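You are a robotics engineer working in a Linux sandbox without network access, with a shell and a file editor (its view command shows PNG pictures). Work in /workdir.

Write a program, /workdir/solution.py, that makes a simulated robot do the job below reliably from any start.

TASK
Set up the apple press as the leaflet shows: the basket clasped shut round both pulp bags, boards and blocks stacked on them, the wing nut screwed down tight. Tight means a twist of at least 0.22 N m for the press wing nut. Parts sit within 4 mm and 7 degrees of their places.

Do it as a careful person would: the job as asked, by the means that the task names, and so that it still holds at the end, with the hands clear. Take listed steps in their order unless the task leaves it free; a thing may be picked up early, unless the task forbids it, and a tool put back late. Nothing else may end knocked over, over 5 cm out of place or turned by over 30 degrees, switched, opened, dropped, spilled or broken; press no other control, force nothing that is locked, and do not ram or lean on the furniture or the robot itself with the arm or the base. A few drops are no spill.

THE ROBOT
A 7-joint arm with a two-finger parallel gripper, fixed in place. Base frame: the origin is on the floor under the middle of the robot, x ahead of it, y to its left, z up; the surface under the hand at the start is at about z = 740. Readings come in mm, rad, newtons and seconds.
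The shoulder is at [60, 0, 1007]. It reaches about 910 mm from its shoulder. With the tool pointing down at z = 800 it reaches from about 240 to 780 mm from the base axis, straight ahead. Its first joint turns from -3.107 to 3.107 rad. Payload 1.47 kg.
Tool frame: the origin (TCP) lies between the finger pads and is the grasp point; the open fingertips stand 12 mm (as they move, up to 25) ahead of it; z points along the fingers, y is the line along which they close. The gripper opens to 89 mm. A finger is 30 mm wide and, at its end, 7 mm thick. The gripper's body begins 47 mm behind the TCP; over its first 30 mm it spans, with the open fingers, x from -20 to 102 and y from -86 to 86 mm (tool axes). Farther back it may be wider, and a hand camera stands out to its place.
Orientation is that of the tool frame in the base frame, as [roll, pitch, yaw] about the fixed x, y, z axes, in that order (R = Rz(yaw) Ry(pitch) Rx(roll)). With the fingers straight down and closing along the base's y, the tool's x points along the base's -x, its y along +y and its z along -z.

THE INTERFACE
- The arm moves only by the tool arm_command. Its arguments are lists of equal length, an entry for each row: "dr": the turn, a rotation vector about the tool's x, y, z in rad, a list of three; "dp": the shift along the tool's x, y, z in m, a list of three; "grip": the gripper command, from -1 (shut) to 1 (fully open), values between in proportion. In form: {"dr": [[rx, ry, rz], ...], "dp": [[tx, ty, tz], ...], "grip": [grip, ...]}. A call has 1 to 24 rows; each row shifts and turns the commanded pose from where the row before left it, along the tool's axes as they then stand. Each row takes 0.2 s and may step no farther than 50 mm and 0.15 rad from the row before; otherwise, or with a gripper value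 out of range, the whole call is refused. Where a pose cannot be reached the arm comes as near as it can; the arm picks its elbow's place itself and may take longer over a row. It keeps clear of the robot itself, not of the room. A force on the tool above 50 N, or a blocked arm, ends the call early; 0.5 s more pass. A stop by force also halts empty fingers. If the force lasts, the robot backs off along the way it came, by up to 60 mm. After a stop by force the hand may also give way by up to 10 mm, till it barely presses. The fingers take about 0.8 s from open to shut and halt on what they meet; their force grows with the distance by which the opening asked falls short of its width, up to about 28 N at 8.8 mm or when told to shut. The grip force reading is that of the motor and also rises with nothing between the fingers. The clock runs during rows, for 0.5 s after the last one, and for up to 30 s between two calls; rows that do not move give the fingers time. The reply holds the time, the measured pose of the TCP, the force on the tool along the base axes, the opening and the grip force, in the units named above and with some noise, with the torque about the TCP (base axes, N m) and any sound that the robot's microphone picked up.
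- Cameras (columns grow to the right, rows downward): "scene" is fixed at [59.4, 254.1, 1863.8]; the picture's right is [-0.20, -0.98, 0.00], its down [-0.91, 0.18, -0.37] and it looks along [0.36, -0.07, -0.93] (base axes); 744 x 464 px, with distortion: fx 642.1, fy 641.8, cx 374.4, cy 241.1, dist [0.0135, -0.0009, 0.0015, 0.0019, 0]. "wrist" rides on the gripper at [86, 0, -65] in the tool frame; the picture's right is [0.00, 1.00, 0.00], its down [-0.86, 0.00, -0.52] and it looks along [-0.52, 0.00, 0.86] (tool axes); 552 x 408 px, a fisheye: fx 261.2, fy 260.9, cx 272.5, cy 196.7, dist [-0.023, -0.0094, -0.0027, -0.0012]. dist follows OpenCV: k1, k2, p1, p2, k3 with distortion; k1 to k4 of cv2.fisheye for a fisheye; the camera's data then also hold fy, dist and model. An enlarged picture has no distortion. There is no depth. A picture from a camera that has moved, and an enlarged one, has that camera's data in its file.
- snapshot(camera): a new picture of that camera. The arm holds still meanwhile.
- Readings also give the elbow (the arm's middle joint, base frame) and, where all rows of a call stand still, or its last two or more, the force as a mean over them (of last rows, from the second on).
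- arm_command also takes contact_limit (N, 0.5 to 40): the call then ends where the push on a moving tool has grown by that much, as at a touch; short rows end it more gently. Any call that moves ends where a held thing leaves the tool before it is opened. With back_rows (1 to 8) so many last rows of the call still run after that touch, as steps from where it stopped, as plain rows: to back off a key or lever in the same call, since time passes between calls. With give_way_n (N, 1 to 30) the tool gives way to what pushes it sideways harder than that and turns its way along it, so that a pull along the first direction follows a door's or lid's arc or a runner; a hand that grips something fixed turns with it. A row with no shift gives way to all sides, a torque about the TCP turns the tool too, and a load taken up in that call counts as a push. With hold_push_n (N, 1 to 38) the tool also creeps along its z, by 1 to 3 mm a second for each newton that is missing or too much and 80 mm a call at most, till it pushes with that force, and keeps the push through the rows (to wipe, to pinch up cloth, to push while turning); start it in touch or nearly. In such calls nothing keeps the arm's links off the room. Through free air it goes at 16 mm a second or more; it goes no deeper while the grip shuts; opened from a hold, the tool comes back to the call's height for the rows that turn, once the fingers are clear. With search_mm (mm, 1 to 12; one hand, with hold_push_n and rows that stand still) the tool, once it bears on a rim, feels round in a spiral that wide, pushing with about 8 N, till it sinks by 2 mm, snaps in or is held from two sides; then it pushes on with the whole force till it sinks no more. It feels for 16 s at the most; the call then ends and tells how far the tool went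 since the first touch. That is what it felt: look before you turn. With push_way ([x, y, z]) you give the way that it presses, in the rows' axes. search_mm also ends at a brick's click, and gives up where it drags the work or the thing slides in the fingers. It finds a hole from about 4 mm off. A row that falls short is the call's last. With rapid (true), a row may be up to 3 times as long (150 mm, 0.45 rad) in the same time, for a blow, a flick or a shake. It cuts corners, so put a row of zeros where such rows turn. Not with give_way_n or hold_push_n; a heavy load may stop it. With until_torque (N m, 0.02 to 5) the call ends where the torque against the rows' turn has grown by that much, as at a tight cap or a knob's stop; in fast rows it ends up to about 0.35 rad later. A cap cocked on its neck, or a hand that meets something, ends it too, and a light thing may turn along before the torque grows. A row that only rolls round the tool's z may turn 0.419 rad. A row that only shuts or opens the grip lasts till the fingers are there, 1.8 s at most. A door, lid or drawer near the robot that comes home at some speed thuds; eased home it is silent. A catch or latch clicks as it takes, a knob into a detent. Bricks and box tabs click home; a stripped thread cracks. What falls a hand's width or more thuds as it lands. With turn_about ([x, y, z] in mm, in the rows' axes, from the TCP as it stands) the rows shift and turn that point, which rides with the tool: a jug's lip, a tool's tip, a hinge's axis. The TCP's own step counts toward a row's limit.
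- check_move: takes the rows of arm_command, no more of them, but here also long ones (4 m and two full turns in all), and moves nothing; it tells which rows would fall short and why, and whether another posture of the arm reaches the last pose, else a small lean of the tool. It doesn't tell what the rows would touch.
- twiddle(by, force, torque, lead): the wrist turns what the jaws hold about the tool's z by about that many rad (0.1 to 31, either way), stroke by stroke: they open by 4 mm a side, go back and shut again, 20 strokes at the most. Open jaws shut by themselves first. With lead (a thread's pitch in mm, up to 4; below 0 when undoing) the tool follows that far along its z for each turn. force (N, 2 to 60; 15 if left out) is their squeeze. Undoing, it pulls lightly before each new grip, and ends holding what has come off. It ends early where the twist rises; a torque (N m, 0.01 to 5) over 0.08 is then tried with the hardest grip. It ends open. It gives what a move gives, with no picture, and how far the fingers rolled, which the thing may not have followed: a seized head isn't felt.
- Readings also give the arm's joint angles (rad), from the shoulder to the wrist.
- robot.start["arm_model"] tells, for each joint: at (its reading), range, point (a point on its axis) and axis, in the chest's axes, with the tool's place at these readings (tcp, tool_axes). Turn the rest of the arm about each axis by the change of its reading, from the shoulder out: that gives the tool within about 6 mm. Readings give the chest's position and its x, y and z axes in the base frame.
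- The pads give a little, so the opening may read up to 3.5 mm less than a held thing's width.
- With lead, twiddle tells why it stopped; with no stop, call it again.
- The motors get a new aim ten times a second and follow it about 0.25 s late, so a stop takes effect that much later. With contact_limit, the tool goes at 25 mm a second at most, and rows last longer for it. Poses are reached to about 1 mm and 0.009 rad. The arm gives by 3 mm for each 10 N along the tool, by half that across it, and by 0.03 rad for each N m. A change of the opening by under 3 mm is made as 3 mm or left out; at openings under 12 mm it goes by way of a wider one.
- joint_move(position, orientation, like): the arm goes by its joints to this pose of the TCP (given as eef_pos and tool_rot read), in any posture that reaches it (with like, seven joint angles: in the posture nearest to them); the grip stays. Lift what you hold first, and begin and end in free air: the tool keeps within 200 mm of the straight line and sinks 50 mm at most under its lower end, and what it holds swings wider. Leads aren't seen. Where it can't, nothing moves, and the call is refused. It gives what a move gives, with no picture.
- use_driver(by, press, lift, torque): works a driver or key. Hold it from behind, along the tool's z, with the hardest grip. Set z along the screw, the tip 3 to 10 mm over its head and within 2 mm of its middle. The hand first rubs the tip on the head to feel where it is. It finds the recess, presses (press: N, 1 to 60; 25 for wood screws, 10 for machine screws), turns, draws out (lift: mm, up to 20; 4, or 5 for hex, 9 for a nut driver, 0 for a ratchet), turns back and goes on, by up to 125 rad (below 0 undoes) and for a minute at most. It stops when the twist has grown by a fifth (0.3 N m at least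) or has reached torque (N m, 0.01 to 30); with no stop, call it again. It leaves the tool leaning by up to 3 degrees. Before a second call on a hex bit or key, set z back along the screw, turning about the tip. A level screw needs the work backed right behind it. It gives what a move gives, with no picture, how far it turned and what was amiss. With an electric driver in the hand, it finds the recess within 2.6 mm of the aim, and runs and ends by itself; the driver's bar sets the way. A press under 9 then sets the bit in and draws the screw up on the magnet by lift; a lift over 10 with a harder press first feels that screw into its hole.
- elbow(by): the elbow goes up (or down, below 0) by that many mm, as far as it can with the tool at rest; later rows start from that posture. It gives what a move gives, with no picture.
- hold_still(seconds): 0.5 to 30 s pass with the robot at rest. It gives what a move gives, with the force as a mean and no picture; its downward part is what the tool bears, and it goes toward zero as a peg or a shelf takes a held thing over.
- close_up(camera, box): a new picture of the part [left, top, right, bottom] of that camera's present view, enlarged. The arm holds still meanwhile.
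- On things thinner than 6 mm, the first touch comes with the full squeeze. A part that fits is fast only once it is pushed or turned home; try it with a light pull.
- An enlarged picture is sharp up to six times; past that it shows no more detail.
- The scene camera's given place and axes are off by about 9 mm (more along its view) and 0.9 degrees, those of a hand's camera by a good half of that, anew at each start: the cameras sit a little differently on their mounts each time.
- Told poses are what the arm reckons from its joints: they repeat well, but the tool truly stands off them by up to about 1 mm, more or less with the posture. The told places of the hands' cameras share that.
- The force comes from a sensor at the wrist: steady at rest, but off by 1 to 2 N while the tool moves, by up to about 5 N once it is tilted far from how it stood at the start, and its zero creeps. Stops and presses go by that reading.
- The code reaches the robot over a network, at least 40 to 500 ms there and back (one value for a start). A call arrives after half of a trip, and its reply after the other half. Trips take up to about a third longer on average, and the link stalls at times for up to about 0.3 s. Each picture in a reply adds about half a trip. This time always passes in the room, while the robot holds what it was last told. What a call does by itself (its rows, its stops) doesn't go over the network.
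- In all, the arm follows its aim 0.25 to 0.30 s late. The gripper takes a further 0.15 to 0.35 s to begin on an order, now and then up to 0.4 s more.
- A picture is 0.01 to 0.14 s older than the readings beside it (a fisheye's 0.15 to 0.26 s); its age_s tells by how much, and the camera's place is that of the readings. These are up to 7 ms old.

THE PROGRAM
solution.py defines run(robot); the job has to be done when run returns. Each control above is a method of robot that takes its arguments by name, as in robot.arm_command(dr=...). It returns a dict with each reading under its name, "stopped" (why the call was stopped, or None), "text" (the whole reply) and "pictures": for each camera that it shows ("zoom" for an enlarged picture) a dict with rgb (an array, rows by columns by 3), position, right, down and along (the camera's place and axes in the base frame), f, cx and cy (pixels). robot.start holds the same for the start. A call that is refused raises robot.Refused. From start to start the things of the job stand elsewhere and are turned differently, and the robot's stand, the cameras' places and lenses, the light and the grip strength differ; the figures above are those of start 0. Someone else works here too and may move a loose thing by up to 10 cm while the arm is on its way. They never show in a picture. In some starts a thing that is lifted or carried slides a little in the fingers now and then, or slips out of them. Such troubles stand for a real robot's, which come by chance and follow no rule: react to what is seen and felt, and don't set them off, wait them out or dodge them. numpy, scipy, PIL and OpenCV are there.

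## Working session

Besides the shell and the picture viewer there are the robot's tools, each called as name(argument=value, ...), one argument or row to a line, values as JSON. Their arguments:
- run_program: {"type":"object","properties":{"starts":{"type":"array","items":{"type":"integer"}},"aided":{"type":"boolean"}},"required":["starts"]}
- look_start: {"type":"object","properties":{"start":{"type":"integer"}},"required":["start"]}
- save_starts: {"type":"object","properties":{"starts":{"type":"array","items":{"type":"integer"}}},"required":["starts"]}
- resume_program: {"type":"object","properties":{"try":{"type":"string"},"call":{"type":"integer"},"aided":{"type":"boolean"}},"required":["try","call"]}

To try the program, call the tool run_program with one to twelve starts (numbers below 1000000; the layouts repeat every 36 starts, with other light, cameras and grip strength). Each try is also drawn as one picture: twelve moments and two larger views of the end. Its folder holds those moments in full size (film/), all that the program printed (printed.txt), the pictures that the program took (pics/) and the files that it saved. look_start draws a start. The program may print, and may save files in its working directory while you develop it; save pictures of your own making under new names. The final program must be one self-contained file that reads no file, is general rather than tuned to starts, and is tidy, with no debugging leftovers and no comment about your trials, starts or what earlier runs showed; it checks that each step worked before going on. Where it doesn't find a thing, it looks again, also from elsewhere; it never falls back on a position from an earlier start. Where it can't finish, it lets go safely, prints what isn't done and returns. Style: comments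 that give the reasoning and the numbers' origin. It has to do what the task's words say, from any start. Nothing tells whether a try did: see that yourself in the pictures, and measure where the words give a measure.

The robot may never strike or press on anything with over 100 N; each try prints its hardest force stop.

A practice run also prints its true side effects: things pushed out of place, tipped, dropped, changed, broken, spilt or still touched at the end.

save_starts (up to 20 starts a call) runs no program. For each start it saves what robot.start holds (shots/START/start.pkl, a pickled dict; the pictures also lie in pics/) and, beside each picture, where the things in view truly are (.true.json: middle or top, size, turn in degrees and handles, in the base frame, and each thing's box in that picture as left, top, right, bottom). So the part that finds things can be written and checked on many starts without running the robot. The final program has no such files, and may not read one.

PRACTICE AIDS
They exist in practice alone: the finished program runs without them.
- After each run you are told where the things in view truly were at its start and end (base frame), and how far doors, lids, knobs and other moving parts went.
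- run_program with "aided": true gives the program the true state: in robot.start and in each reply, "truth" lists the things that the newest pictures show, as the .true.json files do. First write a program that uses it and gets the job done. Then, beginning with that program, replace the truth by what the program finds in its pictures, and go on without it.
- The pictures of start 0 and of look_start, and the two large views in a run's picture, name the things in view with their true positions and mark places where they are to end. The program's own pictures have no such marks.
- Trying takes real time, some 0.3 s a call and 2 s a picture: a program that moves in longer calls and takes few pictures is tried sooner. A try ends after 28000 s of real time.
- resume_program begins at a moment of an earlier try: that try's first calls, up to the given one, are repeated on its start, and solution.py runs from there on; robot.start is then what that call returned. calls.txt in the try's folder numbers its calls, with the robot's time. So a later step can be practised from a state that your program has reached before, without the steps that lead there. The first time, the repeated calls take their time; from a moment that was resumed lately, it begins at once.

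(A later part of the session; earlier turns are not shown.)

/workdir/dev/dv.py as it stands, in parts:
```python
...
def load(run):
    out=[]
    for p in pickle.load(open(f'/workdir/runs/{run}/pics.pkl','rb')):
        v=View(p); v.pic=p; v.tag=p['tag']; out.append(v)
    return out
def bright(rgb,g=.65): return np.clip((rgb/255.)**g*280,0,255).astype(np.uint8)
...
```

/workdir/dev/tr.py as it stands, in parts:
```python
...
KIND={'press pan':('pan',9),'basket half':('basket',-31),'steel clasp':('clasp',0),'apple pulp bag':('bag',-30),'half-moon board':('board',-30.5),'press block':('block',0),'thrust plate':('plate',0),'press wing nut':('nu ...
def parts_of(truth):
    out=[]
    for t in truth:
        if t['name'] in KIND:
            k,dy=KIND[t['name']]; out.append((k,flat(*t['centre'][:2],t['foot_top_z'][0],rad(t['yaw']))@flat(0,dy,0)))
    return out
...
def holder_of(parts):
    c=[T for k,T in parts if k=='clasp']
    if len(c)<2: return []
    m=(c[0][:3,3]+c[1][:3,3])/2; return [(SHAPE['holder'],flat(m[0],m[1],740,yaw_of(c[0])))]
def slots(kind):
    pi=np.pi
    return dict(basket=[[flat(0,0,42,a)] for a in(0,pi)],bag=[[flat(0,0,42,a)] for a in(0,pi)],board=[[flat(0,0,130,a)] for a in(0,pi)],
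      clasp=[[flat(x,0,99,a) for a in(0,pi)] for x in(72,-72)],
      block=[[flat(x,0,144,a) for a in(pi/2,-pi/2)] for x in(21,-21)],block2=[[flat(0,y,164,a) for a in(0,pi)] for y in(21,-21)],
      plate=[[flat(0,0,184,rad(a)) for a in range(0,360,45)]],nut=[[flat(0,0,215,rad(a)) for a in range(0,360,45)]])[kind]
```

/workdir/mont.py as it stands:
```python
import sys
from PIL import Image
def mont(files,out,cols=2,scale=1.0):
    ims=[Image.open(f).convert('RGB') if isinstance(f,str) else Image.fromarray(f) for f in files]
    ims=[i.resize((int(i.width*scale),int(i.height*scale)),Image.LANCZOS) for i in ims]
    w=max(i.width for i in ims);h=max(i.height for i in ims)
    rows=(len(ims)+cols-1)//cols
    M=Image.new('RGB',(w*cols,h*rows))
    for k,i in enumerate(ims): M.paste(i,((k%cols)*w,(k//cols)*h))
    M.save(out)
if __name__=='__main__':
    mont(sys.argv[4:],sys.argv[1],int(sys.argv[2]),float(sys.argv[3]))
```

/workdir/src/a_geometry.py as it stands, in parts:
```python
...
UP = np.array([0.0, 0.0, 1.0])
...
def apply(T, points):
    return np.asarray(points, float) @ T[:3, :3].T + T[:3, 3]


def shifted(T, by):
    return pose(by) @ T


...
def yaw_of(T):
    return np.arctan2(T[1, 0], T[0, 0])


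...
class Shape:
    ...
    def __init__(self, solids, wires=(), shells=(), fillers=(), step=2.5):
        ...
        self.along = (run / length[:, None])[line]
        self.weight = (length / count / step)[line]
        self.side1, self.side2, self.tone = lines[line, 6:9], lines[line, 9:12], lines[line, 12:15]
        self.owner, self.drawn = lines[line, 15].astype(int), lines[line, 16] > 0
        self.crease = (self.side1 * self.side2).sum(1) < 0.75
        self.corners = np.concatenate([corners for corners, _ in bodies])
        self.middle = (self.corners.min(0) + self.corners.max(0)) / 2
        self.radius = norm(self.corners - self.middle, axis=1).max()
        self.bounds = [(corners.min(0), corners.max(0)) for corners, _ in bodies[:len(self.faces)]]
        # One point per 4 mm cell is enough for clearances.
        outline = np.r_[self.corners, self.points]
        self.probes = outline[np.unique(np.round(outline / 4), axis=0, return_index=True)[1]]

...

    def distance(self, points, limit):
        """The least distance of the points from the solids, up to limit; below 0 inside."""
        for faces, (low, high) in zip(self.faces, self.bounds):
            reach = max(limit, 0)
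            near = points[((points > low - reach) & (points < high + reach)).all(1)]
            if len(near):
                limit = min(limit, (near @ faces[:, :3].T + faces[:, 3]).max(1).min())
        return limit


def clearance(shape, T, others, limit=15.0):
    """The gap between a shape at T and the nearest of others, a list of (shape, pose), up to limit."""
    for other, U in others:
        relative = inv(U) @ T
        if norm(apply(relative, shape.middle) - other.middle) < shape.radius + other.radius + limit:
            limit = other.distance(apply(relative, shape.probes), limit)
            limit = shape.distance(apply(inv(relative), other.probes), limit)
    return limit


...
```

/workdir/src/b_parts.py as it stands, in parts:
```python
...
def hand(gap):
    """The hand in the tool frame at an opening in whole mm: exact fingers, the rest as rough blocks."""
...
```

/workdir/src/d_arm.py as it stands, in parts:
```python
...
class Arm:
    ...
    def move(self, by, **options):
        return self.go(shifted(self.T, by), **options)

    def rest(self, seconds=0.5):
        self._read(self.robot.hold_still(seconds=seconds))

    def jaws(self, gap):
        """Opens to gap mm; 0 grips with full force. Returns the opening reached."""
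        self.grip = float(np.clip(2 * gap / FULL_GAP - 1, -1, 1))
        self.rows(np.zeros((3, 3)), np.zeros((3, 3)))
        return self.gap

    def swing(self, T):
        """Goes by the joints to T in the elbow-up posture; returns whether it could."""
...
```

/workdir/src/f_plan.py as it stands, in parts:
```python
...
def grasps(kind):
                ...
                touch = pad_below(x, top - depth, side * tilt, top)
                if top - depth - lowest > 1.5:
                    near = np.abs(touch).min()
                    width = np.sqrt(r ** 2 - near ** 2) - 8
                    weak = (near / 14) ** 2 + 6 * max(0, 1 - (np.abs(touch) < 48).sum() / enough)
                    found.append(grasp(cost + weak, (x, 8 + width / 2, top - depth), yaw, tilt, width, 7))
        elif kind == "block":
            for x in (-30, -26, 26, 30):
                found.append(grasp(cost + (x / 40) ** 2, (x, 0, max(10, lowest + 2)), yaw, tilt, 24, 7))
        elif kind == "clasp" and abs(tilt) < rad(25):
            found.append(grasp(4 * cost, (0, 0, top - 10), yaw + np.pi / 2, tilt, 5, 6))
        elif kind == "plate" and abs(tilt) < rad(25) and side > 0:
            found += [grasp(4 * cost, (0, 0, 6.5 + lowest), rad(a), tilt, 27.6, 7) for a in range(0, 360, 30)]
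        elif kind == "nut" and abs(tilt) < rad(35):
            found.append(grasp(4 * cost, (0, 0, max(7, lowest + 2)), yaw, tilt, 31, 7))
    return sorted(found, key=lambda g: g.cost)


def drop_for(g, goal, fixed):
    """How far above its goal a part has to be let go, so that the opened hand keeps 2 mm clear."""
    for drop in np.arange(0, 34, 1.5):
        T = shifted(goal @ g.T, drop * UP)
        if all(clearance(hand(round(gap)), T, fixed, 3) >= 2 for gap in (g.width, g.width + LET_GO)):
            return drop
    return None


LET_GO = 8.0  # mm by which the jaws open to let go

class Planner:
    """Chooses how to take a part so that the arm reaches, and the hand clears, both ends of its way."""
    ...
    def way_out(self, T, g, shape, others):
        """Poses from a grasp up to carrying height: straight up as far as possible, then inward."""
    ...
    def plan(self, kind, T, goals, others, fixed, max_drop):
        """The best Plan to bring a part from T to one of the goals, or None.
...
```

```bash
kill -- -$(cat /tmp/bash_jobs.1000/931750e303b4/pid); cd /workdir/dev; python - <<'E'
import re
p='../src/a_geometry.py'; s=open(p).read()
a=s.index('        self.bounds = '); b=s.index('        # One point per 4 mm')
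s=s[:a]+'''        self.low = np.array([corners.min(0) for corners, _ in bodies[:len(self.faces)]])
        self.high = np.array([corners.max(0) for corners, _ in bodies[:len(self.faces)]])
'''+s[b:]
a=s.index('    def distance('); b=s.index('def clearance')
s=s[:a]+'''    def distance(self, points, limit):
        """The least distance of the points from the solids, up to limit; below 0 inside."""
        reach = max(limit, 0)
        for axis in (2, 0, 1):
            points = points[(points[:, axis] > self.low[:, axis].min() - reach)
                            & (points[:, axis] < self.high[:, axis].max() + reach)]
        if len(points):
            close = ((points.max(0) > self.low - reach) & (points.min(0) < self.high + reach)).all(1)
            for k in np.flatnonzero(close):
                near = points[((points > self.low[k] - reach) & (points < self.high[k] + reach)).all(1)]
                if len(near):
                    limit = min(limit, (near @ self.faces[k][:, :3].T + self.faces[k][:, 3]).max(1).min())
        return limit


'''+s[b:]
open(p,'w').write(s)
p='../src/f_plan.py'; s=open(p).read()
s=s.replace("max(10, lowest + 2)), yaw, tilt, 24, 7","max(12, lowest + 2)), yaw, tilt, 24, 7").replace("LET_GO = 8.0","LET_GO = 7.0")
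s=s.replace('''def drop_for(g, goal, fixed):
    """How far above its goal a part has to be let go, so that the opened hand keeps 2 mm clear."""
    for drop in np.arange(0, 34, 1.5):
        T = shifted(goal @ g.T, drop * UP)
        if all(clearance(hand(round(gap)), T, fixed, 3) >= 2 for gap in (g.width, g.width + LET_GO)):
            return drop
    return None
''','''def drop_for(g, goal, fixed, most):
    """How far above its goal a part has to be let go for the opening hand to keep 2 mm clear, or None."""
    def clear(drop):
        T = shifted(goal @ g.T, drop * UP)
        return all(clearance(hand(round(gap)), T, fixed, 2) >= 2 for gap in (g.width, g.width + LET_GO))

    if not clear(most):
        return None
    low, high = 0.0, most
    while high - low > 1:
        low, high = (low, (low + high) / 2) if clear((low + high) / 2) else ((low + high) / 2, high)
    return high
''').replace("drop_for(g, goal, fixed)\n                if drop is None or drop > max_drop:","drop_for(g, goal, fixed, max_drop)\n                if drop is None:")
open(p,'w').write(s)
E
export OMP_NUM_THREADS=1 OPENBLAS_NUM_THREADS=1; python -m cProfile -s cumtime t2.py 0 | head -30
```

```text
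0 11s bas 0.3/22 bas 0.3/22 cla 0.0/0 cla 0.0/0 bag 2.5/8/d24 bag 3.0/22/d27 boa 0.9/8/d3 boa 0.9/8/d3 blo 0.4/0 blo 0.4/0 blo 0.4/0 blo 0.4/0 pla 0.0/0 nut 0.2/8
         11726472 function calls (11711795 primitive calls) in 11.056 seconds

   Ordered by: cumulative time

   ncalls  tottime  percall  cumtime  percall filename:lineno(function)
    383/1    0.003    0.000   11.063   11.063 {built-in method builtins.exec}
        1    0.002    0.002   11.063   11.063 t2.py:1(<module>)
       38    0.027    0.001   10.567    0.278 f_plan.py:107(plan)
     9646    0.356    0.000    5.374    0.001 a_geometry.py:172(clearance)
     3912    0.267    0.000    4.527    0.001 d_arm.py:48(joints)
     3815    0.004    0.000    4.056    0.001 {built-in method builtins.all}
     1455    0.006    0.000    3.699    0.003 f_plan.py:60(drop_for)
     3549    0.022    0.000    3.694    0.001 f_plan.py:62(clear)
     8249    0.009    0.000    3.603    0.000 f_plan.py:64(<genexpr>)
    55398    1.578    0.000    2.670    0.000 a_geometry.py:157(distance)
    14033    0.741    0.000    2.282    0.000 d_arm.py:30(_forward)
33204/33192    0.009    0.000    1.619    0.000 {built-in method builtins.min}
     4683    0.006    0.000    1.610    0.000 f_plan.py:120(<genexpr>)
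    15173    0.351    0.000    1.393    0.000 a_geometry.py:38(turn_of)
   134860    0.567    0.000    1.263    0.000 _linalg.py:557(inv)
   245504    1.144    0.000    1.184    0.000 a_geometry.py:30(apply)
       56    0.002    0.000    1.133    0.020 __init__.py:1(<module>)
      114    0.003    0.000    0.839    0.007 f_plan.py:91(way_out)
   531257    0.789    0.000    0.789    0.000 {method 'reduce' of 'numpy.ufunc' objects}
    14033    0.188    0.000    0.642    0.000 numeric.py:1556(cross)
    475/1    0.002    0.000    0.487    0.487 <frozen importlib._bootstrap>:1349(_find_and_load)
    474/1    0.001    0.000    0.487    0.487 <frozen importlib._bootstrap>:1304(_find_and_load_unlocked)
    454/1    0.001    0.000    0.487    0.487 <frozen importlib._bootstrap>:911(_load_unlocked)
    369/1    0.001    0.000    0.487    0.487 <frozen importlib._bootstrap_external>:1017(exec_module)
```

```bash
cd /workdir/dev; export OMP_NUM_THREADS=1 OPENBLAS_NUM_THREADS=1; (python t2.py $(seq 1 12) > ../tmp/p1.txt &  python t2.py $(seq 13 23) > ../tmp/p2.txt; wait); cat ../tmp/p1.txt ../tmp/p2.txt | sed 's/cla 0.0\/0 //g; s/blo 0.4\/0 //g; s/bas 0.3\/22 //g; s/boa 0.9\/8\/d3 //g; s/bag 2.5\/8\/d24 //g; s/pla 0.0\/0//; s/nut 0.0\/0//'
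```

```text
1 6s bas 0.8/30 bag:NONE(1)  
2 8s blo 0.6/8  
3 6s boa 1.2/15/d4  
4 7s boa 1.0/-8/d3 pla 0.2/8 
5 2s bag:NONE(0) block2:NONE(1)  
6 10s bas 0.8/30 cla 0.1/0 bag 4.5/45/d31 blo 1.8/8  
7 8s bas 0.5/30 clasp:NONE(1) blo 0.5/-8  
8 3s bas 0.8/22 bag 2.8/22/d27 bag:NONE(1)  
9 6s  nut 0.4/8
10 6s  
11 6s bas 0.5/30 bag 4.6/45/d31 blo 1.2/8  
12 6s  
13 7s bag 2.7/15/d24 boa 3.3/-8/d3  
14 8s boa 3.0/22/d3 blo 0.5/8  
15 6s bas 0.5/30 bag 2.7/15/d24 block2:NONE(1)  
16 7s  
17 5s  
18 4s bas 0.6/22 bag 4.2/38/d30 bag:NONE(1) boa 2.0/0/d9 block2:NONE(1)  
19 4s bag 2.8/22/d27 bag 3.3/30/d29  
20 4s cla 1.0/0 bag 2.8/22/d27  
21 8s clasp:NONE(2) bag 4.1/30/d29 blo 1.0/8  
22 5s clasp:NONE(1) bag 3.1/22/d27  
23 8s block2:NONE(1)  
```

```bash
cd /workdir/dev; cat > job0.py <<'E'
from tr import *
PICS=[]
def shot(a,tag,box=None,cam='wrist'):
    r=a.robot.close_up(camera=cam,box=box) if box else a.robot.snapshot(camera=cam)
    p=r['pictures']['zoom' if box else cam]; p.update(tag=tag,tool=a.T.copy(),gap=a.gap,truth=r.get('truth'),cam=cam); PICS.append(p)
    pickle.dump(PICS,open('pics.pkl','wb')); return p
def run(robot,steps=('basket','clasp','bag','board','block','block2','plate','nut')):
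    a=Arm(robot); P=Planner(a.reach,740); parts=parts_of(robot.start['truth']); pan=[T for k,T in parts if k=='pan'][0]
    loose=[(k,T) for k,T in parts if k!='pan']; fixed=[(SHAPE['pan'],pan)]; extra=holder_of(parts)+[(PAN_BULK,pan)]
    for step in steps:
        kind=step.rstrip('2'); free=slots(step)
        while free:
            i=[i for i,(k,T) in enumerate(loose) if k==kind][0]; T=loose[i][1]
            others=[(SHAPE[k2],T2) for j,(k2,T2) in enumerate(loose) if j!=i]+fixed+extra
            c,j,p=min([(p.cost,j,p) for j,sl in enumerate(free) if (p:=P.plan(kind,T,[pan@g for g in sl],others,fixed,dict(bag=33,board=9).get(kind,0)))],key=lambda o:o[0])
            g=p.grasp; LOG('==',step,p.cost,'drop',p.drop,g.T[:3,3],g.width)
            a.jaws(g.opening); a.swing(p.way[1]); a.go(p.way[0],shifted(T@g.T,60*UP))
            pic=shot(a,kind+' look',[90,0,460,370])
            near=[U for k,U in parts_of(pic['truth']) if k==kind and norm(U[:3,3]-T[:3,3])<105]
            T=min(near,key=lambda U:norm(U[:3,3]-T[:3,3])); take=T@g.T
            a.go(shifted(take,25*UP)); a.go(take,contact_limit=8); a.go(take); LOG('grip'); a.jaws(0); a.move(30*UP,step=10); a.go(*p.way)
            put=shifted(p.goal@g.T,p.drop*UP); way=P.way_out(put,g,SHAPE[kind],fixed)
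            LOG('carry'); a.swing(way[1]); entry=dict(basket=22,clasp=36,bag=100-p.drop,board=14,block=12,plate=40,nut=8)[kind]
            hover=shifted(put,entry*UP); a.go(way[0],hover); a.go(hover); shot(a,kind+' hover',[110,20,440,350])
            LOG('lower to',put[:3,3]); a.go(shifted(put,(0 if p.drop>1 else -3)*UP),contact_limit=8); a.rest(); shot(a,kind+' down',[110,20,440,350])
            if kind=='nut': return
            a.jaws(a.gap+LET_GO); a.move(60*UP,step=15); shot(a,kind+' left',[110,20,440,350]); a.go(*way)
            LOG([(t['name'],t['centre'],t['yaw'],t['tilt']) for t in PICS[-1]['truth'] if KIND.get(t['name'],[0])[0]==kind], 'goal',apply(p.goal,SHAPE[kind].middle),np.degrees(yaw_of(p.goal)))
            loose.pop(i); free.pop(j); fixed.append((SHAPE[kind],p.goal))
E
cat > ../solution.py <<'E'
import sys; sys.path.insert(0,'/workdir/dev')
from job0 import run
E
```

```text
(no output)
```

run_program(
  starts=[0],
  aided=true,
)

```text
start 0: the program ran to its end; ended at 624 s after 291 calls; force stops 0; side effects: press nut is still touched; picture: runs/009_start0/film.png
truly, at the start (base frame, mm): press pan middle [499.0, 162.0, 847.0], turned -90.0 degrees; basket half middle [454.0, 396.0, 787.0], turned -87.0 degrees; steel clasp middle [521.0, -236.0, 769.0], turned -106.0 degrees; apple pulp bag middle [574.0, 514.0, 784.0], turned -21.0 degrees; half-moon board middle [298.0, 348.0, 747.0], turned -82.0 degrees; basket half middle [588.0, 367.0, 787.0], turned -86.0 degrees; steel clasp middle [507.0, -284.0, 769.0], turned -106.0 degrees; apple pulp bag middle [367.0, 399.0, 784.0], turned -90.0 degrees; half-moon board middle [415.0, 565.0, 747.0], turned 166.0 degrees; press block middle [409.0, -142.0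, 750.0], turned 133.0 degrees; press block middle [455.0, 10.0, 750.0], turned 4.0 degrees; press block middle [385.0, -251.0, 750.0], turned -30.0 degrees; press block middle [442.0, -348.0, 750.0], turned -171.0 degrees; thrust plate middle [552.0, -118.0, 748.0], turned 98.0 degrees; press wing nut middle [334.0, -12.0, 752.0], turned 63.0 degrees
truly, at the end (base frame, mm): press pan middle [499.0, 162.0, 847.0], turned -90.0 degrees; basket half middle [540.0, 162.0, 829.0], turned -90.0 degrees; steel clasp middle [507.0, 91.0, 872.0], turned -93.0 degrees; apple pulp bag middle [514.0, 416.0, 762.0], turned -22.0 degrees; half-moon board middle [537.0, 160.0, 789.0], turned -90.0 degrees; basket half middle [474.0, 161.0, 832.0], turned 92.0 degrees; steel clasp middle [660.0, 359.0, 742.0], turned -107.0 degrees; apple pulp bag middle [479.0, 162.0, 826.0], turned 90.0 degrees; half-moon board middle [329.0, 555.0, 747.0], turned 175.0 degrees; press block middle [524.0, 137.0, 838.0], turned -180.0 degrees; press block middle [512.0, 183.0, 838.0], turned 0.0 degrees; press block middle [540.0, 164.0, 887.0], turned -75.0 degrees; press block middle [487.0, 166.0, 880.0], turned -91.0 degrees; thrust plate middle [555.0, -83.0, 748.0], turned 75.0 degrees; press wing nut middle [508.0, 162.0, 962.0], turned -90.0 degrees; leaflet middle [771.0, -110.0, 873.0], turned 90.0 degrees
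```

View /workdir/runs/009_start0/film.png

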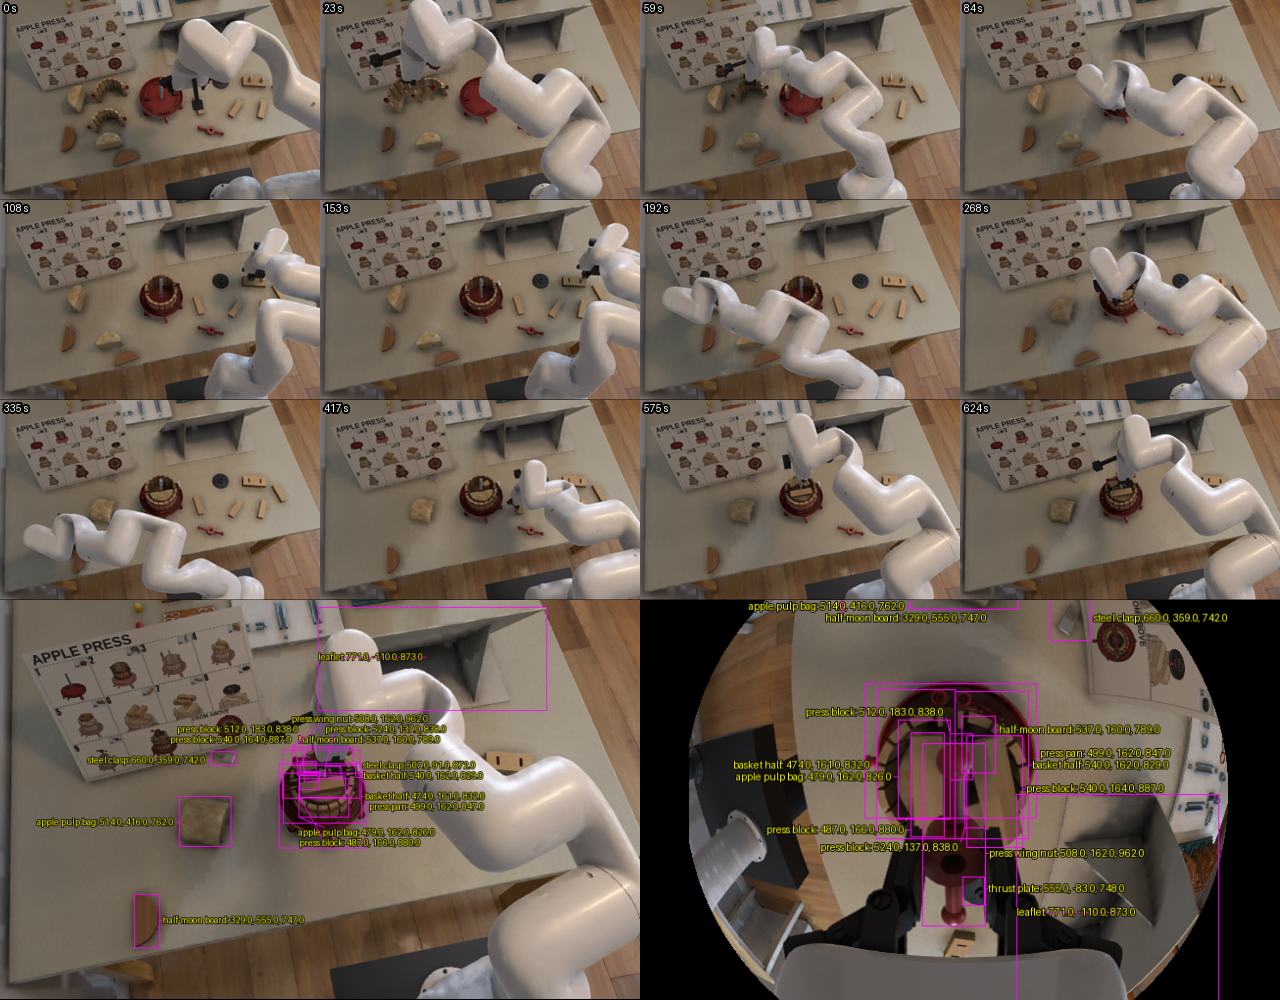

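```bash
cd /workdir/runs/009_start0; sed -n 1,62p log.txt | cut -c1-260
```

```text
    0.0 [ 396.8  103.3 1094.3] F [0. 0. 0.] T [0. 0. 0.] gap 88.7  
== basket 0.29486966235353385 drop 0 [ 9.3 58.  97.1] 8.5
    2.4 [ 396.8  103.4 1094.3] F [-0.1  0.   0.1] T [-2. -2.  0.] gap 26.0  
    5.1 [ 481.9  388.3 1121.8] F [-0.5  0.4 -0.6] T [-5. -6. -1.] gap 26.0  
    8.5 [481.1 388.4 897.4] F [-0.1 -0.2 -0.3] T [ 6. -3.  0.] gap 26.0  
    11.0 [481.5 387.9 861.9] F [-0.2  0.1 -0.2] T [-1. -1.  1.] gap 26.0  
    13.5 [481.2 388.1 837.1] F [-0.3 -0.1 -0.6] T [ 3. -3.  0.] gap 26.0  
    15.2 [481.4 388.1 837.2] F [-0.6 -0.1 -0.4] T [ 4. -8. -2.] gap 26.0  
grip
    17.5 [481.5 388.1 837.2] F [-0.3 -0.1 -0.4] T [  4. -15.  -1.] gap 10.4  
    19.9 [482.1 387.7 866.7] F [-0.4  0.2 -1.6] T [ 0. -8. -1.] gap 10.4  
    23.3 [ 480.4  388.7 1122.2] F [-0.5 -0.1 -1.6] T [ 1. -6.  0.] gap 10.4  
carry
    25.9 [ 565.6  154.  1121.7] F [-0.3  0.  -2.1] T [ 3. -6. -1.] gap 10.4  
    30.0 [566.2 152.3 901.4] F [-0.3 -0.1 -2.1] T [ 2. -7. -1.] gap 10.4  
    31.6 [566.3 152.6 901.6] F [-0.6 -0.1 -1.7] T [  0. -12.  -2.] gap 10.4  
lower to [566.  152.7 879.1]
    34.5 [567.9 151.6 884.3] F [-0.6  0.  -1.9] T [  2. -11.  -1.] gap 10.4 stopped in row 2: the force on the tool changed by as much as was asked; the commanded pose now lies on the row's line, as far along as the tool got {'stopped in row 2': "the force on 
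    36.0 [568.1 151.3 884.7] F [-0.6 -0.  -1.9] T [  4. -13.  -3.] gap 10.4  
    38.8 [568.1 151.2 884.7] F [-0.5  0.  -0.9] T [ 3. -7. -1.] gap 17.7  
    41.3 [568.1 151.6 944.2] F [-0.5 -0.1 -0. ] T [ 4. -6. -3.] gap 17.7  
    44.9 [ 566.   152.4 1121.9] F [-0.7  0.2  0. ] T [ 0. -4. -3.] gap 17.7  
[('basket half', [541.0, 163.0, 829.0], -89.0, 0), ('basket half', [588.0, 367.0, 787.0], -86.0, 0)] goal [538.9 162.  829. ] -89.99999999999999
== basket 0.29486966235353385 drop 0 [ 9.3 58.  97.1] 8.5
    47.0 [ 566.   152.5 1121.8] F [-0.4  0.1 -0.1] T [-1. -6. -3.] gap 26.4  
    48.7 [ 582.2  338.2 1122.6] F [-0.1  0.1 -0.6] T [ 4. -2.  1.] gap 26.4  
    52.1 [615.4 360.2 896.6] F [-0.3  0.  -0.4] T [ 4. -5. -3.] gap 26.4  
    54.7 [615.5 359.9 862. ] F [-0.3  0.1 -0.6] T [ 8. -7. -3.] gap 26.4  
    57.1 [615.4 359.8 837.2] F [-0.5  0.  -0.1] T [ 3. -6. -2.] gap 26.4  
    58.7 [615.5 359.7 837.3] F [-0.6  0.1 -0.1] T [-2. -7. -3.] gap 26.4  
grip
    61.0 [615.6 359.7 837.3] F [-0.3  0.2 -0.1] T [ -1. -13.  -1.] gap 10.1  
    63.3 [615.9 359.2 867.1] F [-0.6  0.3 -2.1] T [ -2. -12.  -3.] gap 10.1  
    67.0 [ 582.5  337.6 1122.6] F [-0.5 -0.1 -1.9] T [ 5. -6.  1.] gap 10.1  
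carry
    72.1 [ 450.   171.  1122.2] F [ 0.1  0.2 -1. ] T [ 2.  6. -2.] gap 10.1  
    75.3 [449.4 171.4 901.4] F [ 0.3  0.3 -1.8] T [ 3.  3. -1.] gap 10.1  
    76.9 [450.5 171.1 901.2] F [ 0.3  0.2 -1.4] T [-2.  7. -3.] gap 10.1  
lower to [450.  171.3 879.1]
    79.8 [450.2 171.3 884.3] F [-0.7 -0.1 -1.4] T [ 0. 11.  1.] gap 10.1 stopped in row 2: the force on the tool changed by as much as was asked; the commanded pose now lies on the row's line, as far along as the tool got {'stopped in row 2': "the force on the
    81.3 [450.1 172.2 884.8] F [-0.3 -0.1 -1.6] T [ 6. 11. -1.] gap 10.1  
    84.1 [450.  172.2 884.9] F [ 0.1  0.1 -0.5] T [-1.  5. -3.] gap 17.7  
    86.5 [450.2 171.6 945. ] F [-0.   0.1  0.1] T [-2.  0. -1.] gap 17.7  
    90.1 [ 449.5  171.2 1122.1] F [ 0.  -0.1  0.3] T [-1.  3. -2.] gap 17.7  
[('basket half', [541.0, 163.0, 829.0], -89.0, 0), ('basket half', [473.0, 161.0, 832.0], 92.0, 5)] goal [477.1 162.  829. ] 90.00000000000001
== clasp 0.0 drop 0 [-0.   0.  64.7] 5
    91.9 [ 449.5  171.2 1122. ] F [ 0.2 -0.1 -0.1] T [-2.  4. -2.] gap 17.7  
    95.8 [ 521.2 -236.3 1089.8] F [-0.3 -0.1 -0.2] T [ 1. -2.  0.] gap 17.7  
    99.0 [ 521.  -236.8  869.3] F [ 0.1 -0.1 -0.6] T [ 2. -4.  0.] gap 17.7  
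    101.7 [ 520.8 -235.3  833.6] F [ 0.1  0.  -0.3] T [-1. -2.  0.] gap 17.3  
    104.1 [ 521.  -236.5  808.8] F [ 0.1  0.1 -0.2] T [-2.  1.  0.] gap 17.3  
    105.8 [ 521.  -236.5  808.9] F [ 0.1  0.2 -0.1] T [-2.  4.  0.] gap 17.3  
grip
    108.0 [ 521.3 -235.6  808.5] F [ 0.1  0.1 -0.1] T [0. 0. 0.] gap 4.8  
    110.2 [ 521.9 -236.1  838.6] F [-0.2  0.  -0.4] T [ 3. -2.  0.] gap 4.8  
    113.8 [ 520.5 -235.3 1089.2] F [-0.5  0.2 -0.2] T [ 2. -4.  1.] gap 4.8  
carry
    115.7 [ 507.8   91.3 1090.1] F [-0.1  0.4 -0.3] T [-4.  0.  0.] gap 4.8  
    118.6 [507.6  88.8 939.2] F [ 0.2  0.2 -0.8] T [-3.  2.  1.] gap 4.8  
    120.2 [508.3  90.1 940.5] F [-0.3  0.1 -0.4] T [ 0. -4. -1.] gap 4.8  
lower to [508.   90.  903.7]
    123.5 [508.   89.9 914.3] F [-0.6  0.2  0.5] T [1. 0. 0.] gap 4.8 stopped in row 2: the force on the tool changed by as much as was asked; the commanded pose now lies on the row's line, as far along as the tool got {'stopped in row 2': "the force on the to
```

```bash
cd /workdir/runs/009_start0; cat > /workdir/dev/lg.sh <<'E'
#!/bin/bash
sed -E "s/\{'stopped[^}]*\}//; s/the force on the tool changed by as much as was asked; the commanded pose now lies on the row's line, as far along as the tool got/TOUCH/; s/ +/ /g; s/\[ /[/g; s/ \]/]/g" "$1" | cut -c1-${2:-230}
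E
chmod +x /workdir/dev/lg.sh; /workdir/dev/lg.sh log.txt | sed -n 62,165p | grep -v "^carry" | awk 'length>0' | sed -E 's/T \[[^]]*\] //'; ls -la --time-style=full-iso . | head -20
```

```text
 123.5 [508. 89.9 914.3] F [-0.6 0.2 0.5] gap 4.8 stopped in row 2: TOUCH 
 125.0 [508.1 89.9 914.3] F [-0.5 0.1 0.1] gap 4.8 
 128.0 [508.2 90. 914.3] F [-0.4 0. -0.4] gap 12.0 
 130.5 [507.7 89.6 974.3] F [-0.5 -0.1 -0.1] gap 12.0 
 133.8 [508.1 89.9 1089.5] F [-0.7 -0.1 0.] gap 12.0 
[('steel clasp', [507.0, 91.0, 872.0], -90.0, 2), ('steel clasp', [507.0, -284.0, 769.0], -106.0, 3)] goal [508. 90. 864.] -89.99999999999999
== clasp 0.0 drop 0 [-0. 0. 64.7] 5
 135.8 [508.1 89.9 1089.3] F [-0.4 -0.1 -0.3] gap 16.7 
 138.1 [507.2 -284.7 1089.4] F [-0.2 0. -0.6] gap 16.7 
 141.3 [505.9 -283.6 869.4] F [0.1 -0.1 -0.3] gap 16.7 
 144.0 [507. -284.3 833.8] F [0.1 -0.1 -0.5] gap 16.7 
 146.4 [506.9 -284.2 808.1] F [-0.3 -0.1 -0.2] gap 16.7 
 148.0 [507.2 -284.3 809.3] F [-0.4 -0.3 -0.2] gap 16.7 
grip
 150.3 [507.2 -284.3 809.3] F [-0.4 -0.3 -0.3] gap 5.1 
 152.7 [507.1 -283.9 839.6] F [-0.4 0. -0.4] gap 4.8 
 156.1 [506.9 -283.5 1089.4] F [-0.4 -0. -0.2] gap 4.8 
 158.2 [570.9 63.7 1091.6] F [-1.8 11.5 0.1] gap 0.0 the held thing left the tool; the commanded pose is now the measured one {'heard': 'thud'}
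 162.3 [515.5 212.8 936.7] F [-0.2 0.1 -0.3] gap 0.0 
 163.9 [508.4 234.3 939.3] F [-0.3 0.4 -0.] gap 0.0 
lower to [508. 234. 903.7]
 167.6 [507.7 233.3 900.9] F [-0. 0.1 -0.2] gap 0.0 
 169.2 [507.7 233.3 901.] F [-0. 0.1 -0.2] gap 0.0 
 171.9 [507.8 233.5 901.1] F [-0.1 0.2 -0.2] gap 8.0 
 174.3 [507.5 234. 960.7] F [-0.2 -0.1 -0.1] gap 8.0 
 177.8 [507.8 234.2 1090.] F [-0.4 -0.1 -0.2] gap 8.0 
[('steel clasp', [507.0, 90.0, 872.0], -82.0, 3), ('steel clasp', [660.0, 359.0, 742.0], -107.0, 90)] goal [508. 234. 864.] -89.99999999999999
== bag 3.010113141010235 drop 26.8125 [-29.8 29.7 95.9] 43.36245936837755
 181.5 [507.8 234.2 1089.9] F [-0.3 0.1 -0.7] gap 57.6 
 183.7 [471.6 443.8 1120.5] F [0. 0.4 0.] gap 57.6 
 186.9 [546.7 524.1 896.7] F [-0.2 0.2 -0.6] gap 57.6 
 189.4 [545.9 524. 860.1] F [-0.2 0.2 -0.4] gap 57.6 
 191.9 [546.3 525.2 836.5] F [-0.1 0.1 -0.1] gap 57.6 
 193.6 [546. 523.7 836.4] F [-0.1 -0.3 -0.1] gap 57.6 
grip
 196.2 [545.8 523.6 836.5] F [-0.5 -0.5 -0.1] gap 43.1 
 198.4 [545.2 523.6 866.1] F [-0.2 -0.2 -2.9] gap 43.1 
 201.2 [496. 472.2 1070.5] F [-0.1 0.1 -0.8] gap 11.2 stopped in row 9: the held thing left the tool; the commanded pose is now the measured one {'heard': 'thud', 'stopped in row 9': 'the held thing left the tool; 
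 203.3 [538.3 191.6 1121.4] F [0.2 0.2 -0.5] gap 0.0 
 206.0 [536.7 192.4 977.3] F [0.4 0.1 -0.6] gap 0.0 
 207.7 [537.7 191.5 977.7] F [0.3 0.2 -0.] gap 0.0 
lower to [537.7 191.8 904.7]
 212.7 [538.1 192.1 905.3] F [0.2 0.2 0.1] gap 0.0 
 214.2 [538.1 192.1 905.4] F [0.2 0.2 0.2] gap 0.0 
 217.1 [538.1 192.1 905.4] F [0.2 0.2 0.2] gap 8.0 
 219.5 [538. 191.9 965.5] F [0.2 0.1 0.] gap 8.0 
 223.1 [537.3 191. 1121.] F [0. -0.1 0.2] gap 8.0 
[('apple pulp bag', [514.0, 416.0, 762.0], -22.0, 90), ('apple pulp bag', [367.0, 399.0, 784.0], -90.0, 0)] goal [538. 162. 826.] -89.99999999999999
== bag 2.537101930870106 drop 23.71875 [28.3 29.4 97.4] 42.855484103261354
 227.0 [537.3 190.9 1121.] F [0.2 -0.1 -0.1] gap 56.4 
 231.3 [366.5 370.5 1122.2] F [-0.3 0. 0.] gap 56.4 
 234.6 [366.5 372. 897.3] F [-0. 0.2 -0.4] gap 56.4 
 237.2 [366.7 370.3 862.3] F [-0.2 0. -0.3] gap 56.4 
 239.7 [366.4 370.7 837.3] F [-0.3 0.1 -0.4] gap 56.4 
 241.4 [366.5 370.8 837.5] F [-0.3 0.1 -0.2] gap 56.4 
grip
 244.0 [366.8 370.7 837.6] F [-0.1 0.1 -0.2] gap 43.1 
 246.3 [366.4 370.3 868.1] F [-0.5 0. -2.8] gap 43.1 
 249.8 [366.5 371. 1122.4] F [-0.4 -0.2 -2.5] gap 43.1 
 254.2 [478.4 190. 1123.1] F [-0.3 -0.1 -2.7] gap 43.1 
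 256.9 [479.1 190.8 978.9] F [0.3 0.4 -3.1] gap 43.1 
 258.5 [477.9 189.6 979.2] F [0. 0.3 -2.7] gap 43.1 
lower to [478.6 190.3 903.2]
 263.7 [479.3 190.4 902.7] F [-0.7 -0.2 -3.] gap 43.1 
 265.3 [479.4 190.5 902.9] F [-1. -0.4 -3.2] gap 43.1 
 268.0 [479.4 190.4 903.4] F [-0.3 -0.1 -0.7] gap 50.4 
 270.5 [479. 190.9 963.2] F [-0.2 -0. -0.3] gap 50.4 
 274.2 [478.6 189.7 1123.] F [-0.2 0.1 0.1] gap 50.4 
[('apple pulp bag', [514.0, 416.0, 762.0], -22.0, 90), ('apple pulp bag', [479.0, 162.0, 826.0], 90.0, 0)] goal [478. 162. 826.] 90.00000000000001
== board 0.909601930870106 drop 3.375 [28.3 30. 29.3] 44.0818611742809
 276.7 [478.6 189.7 1122.9] F [-0.1 0.2 -0.1] gap 58.3 
 281.3 [301.9 319.9 1053.9] F [-0.4 -0.1 0.2] gap 58.3 
 284.6 [301.9 320.3 829.4] F [-0.1 0.3 -0.4] gap 58.3 
 287.3 [301.6 320.1 794.4] F [-0.1 0.1 -0.5] gap 58.3 
 289.8 [301.4 320.4 769.7] F [-0.6 0.1 -0.1] gap 58.3 
 291.4 [301.2 319.5 768.8] F [-0.5 -0.2 -0.] gap 58.3 
grip
 294.0 [301.1 319.5 768.9] F [-0.4 -0.3 0.1] gap 44.5 
 296.2 [301.7 319.7 799.] F [-0.5 -0.3 -0.6] gap 44.5 
 299.7 [300.4 319.5 1053.9] F [-0.7 -0.2 -0.2] gap 44.5 
 302.5 [537.5 134.8 1054.4] F [-0.3 -0.1 -0.1] gap 44.5 
 305.9 [539.2 133.4 916.9] F [-0.2 0.1 -0.5] gap 44.5 
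 307.6 [537.8 133.6 916.6] F [-0.6 0.1 -0.2] gap 44.5 
lower to [538. 133.7 902.7]
 310.5 [537.3 133.2 902.3] F [-0.4 -0. -0.4] gap 44.5 
 312.1 [537.4 133.2 902.3] F [-0.4 -0. -0.4] gap 44.5 
 314.9 [537.4 133.2 902.3] F [-0.4 -0.1 -0.1] gap 51.1 
 317.3 [537.8 133.4 962.4] F [-0.6 -0.3 -0.] gap 51.1 
 320.5 [537.5 133.4 1053.7] F [-0.6 0.1 0.1] gap 51.1 
[('half-moon board', [537.0, 160.0, 789.0], -90.0, 0), ('half-moon board', [415.0, 565.0, 747.0], 166.0, 0)] goal [538.6 162. 877.] -89.99999999999999
== board 0.909601930870106 drop 3.375 [28.3 30. 29.3] 44.0818611742809
 322.7 [537.5 133.4 1053.6] F [-0.4 0.1 -0.1] gap 58.3 
 327.1 [367.6 537.5 1053.9] F [-0.3 0. 0.3] gap 58.0 
 330.4 [386.8 572.7 829.6] F [-0.2 0.1 -0.2] gap 58.0 
 333.0 [388.7 572.3 794.3] F [-0.2 0.1 -0.] gap 58.3 
 335.4 [387.7 573. 776.2] F [-1.6 -2.2 8.] gap 58.3 stopped in row 3: TOUCH 
 337.0 [388.2 573.6 775.9] F [-1.1 -1.3 8.3] gap 59.3 
grip
 339.7 [389.7 575.9 778.9] F [-0.4 -0.7 10.4] gap 0.0 
 342.0 [388.1 572.7 798.9] F [-0.5 -0.2 -0.] gap 0.0 
total 50876
drwxr-xr-x  4 agent agent     4096 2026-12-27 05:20:29.114692989 +0000 .
drwxr-xr-x 16 agent agent     4096 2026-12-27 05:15:43.722680952 +0000 ..
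-rw-r--r--  1 agent agent     6619 1970-01-01 00:00:00.000000000 +0000 calls.txt
drwxr-xr-x  2 agent agent     4096 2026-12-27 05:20:29.094692988 +0000 film
-rw-r--r--  1 agent agent  1602122 1970-01-01 00:00:00.000000000 +0000 film.png
-rw-r--r--  1 agent agent    23645 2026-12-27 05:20:03.460924173 +0000 log.txt
drwxr-xr-x  2 agent agent     4096 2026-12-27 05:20:04.561034080 +0000 pics
-rw-r--r--  1 agent agent 50433949 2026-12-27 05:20:04.594691955 +0000 pics.pkl
-rw-r--r--  1 agent agent        0 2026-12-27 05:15:44.157219275 +0000 printed.txt
-rw-r--r--  1 agent agent       67 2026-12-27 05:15:43.730002740 +0000 solution.py
```

```bash
cd /workdir/dev; python -c "
from dv import *
V=load('009_start0')
print([(i,v.tag) for i,v in enumerate(V)][:24])
mont([bright(V[i].rgb) for i in (0,1,2,5,6,7,8,9,10,11,16,21)],'../tmp/a.png',4,.8)
"
```

```text
[(0, 'basket look'), (1, 'basket hover'), (2, 'basket down'), (3, 'basket left'), (4, 'basket look'), (5, 'basket hover'), (6, 'basket down'), (7, 'basket left'), (8, 'clasp look'), (9, 'clasp hover'), (10, 'clasp down'), (11, 'clasp left'), (12, 'clasp look'), (13, 'clasp hover'), (14, 'clasp down'), (15, 'clasp left'), (16, 'bag look'), (17, 'bag hover'), (18, 'bag down'), (19, 'bag left'), (20, 'bag look'), (21, 'bag hover'), (22, 'bag down'), (23, 'bag left')]
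```

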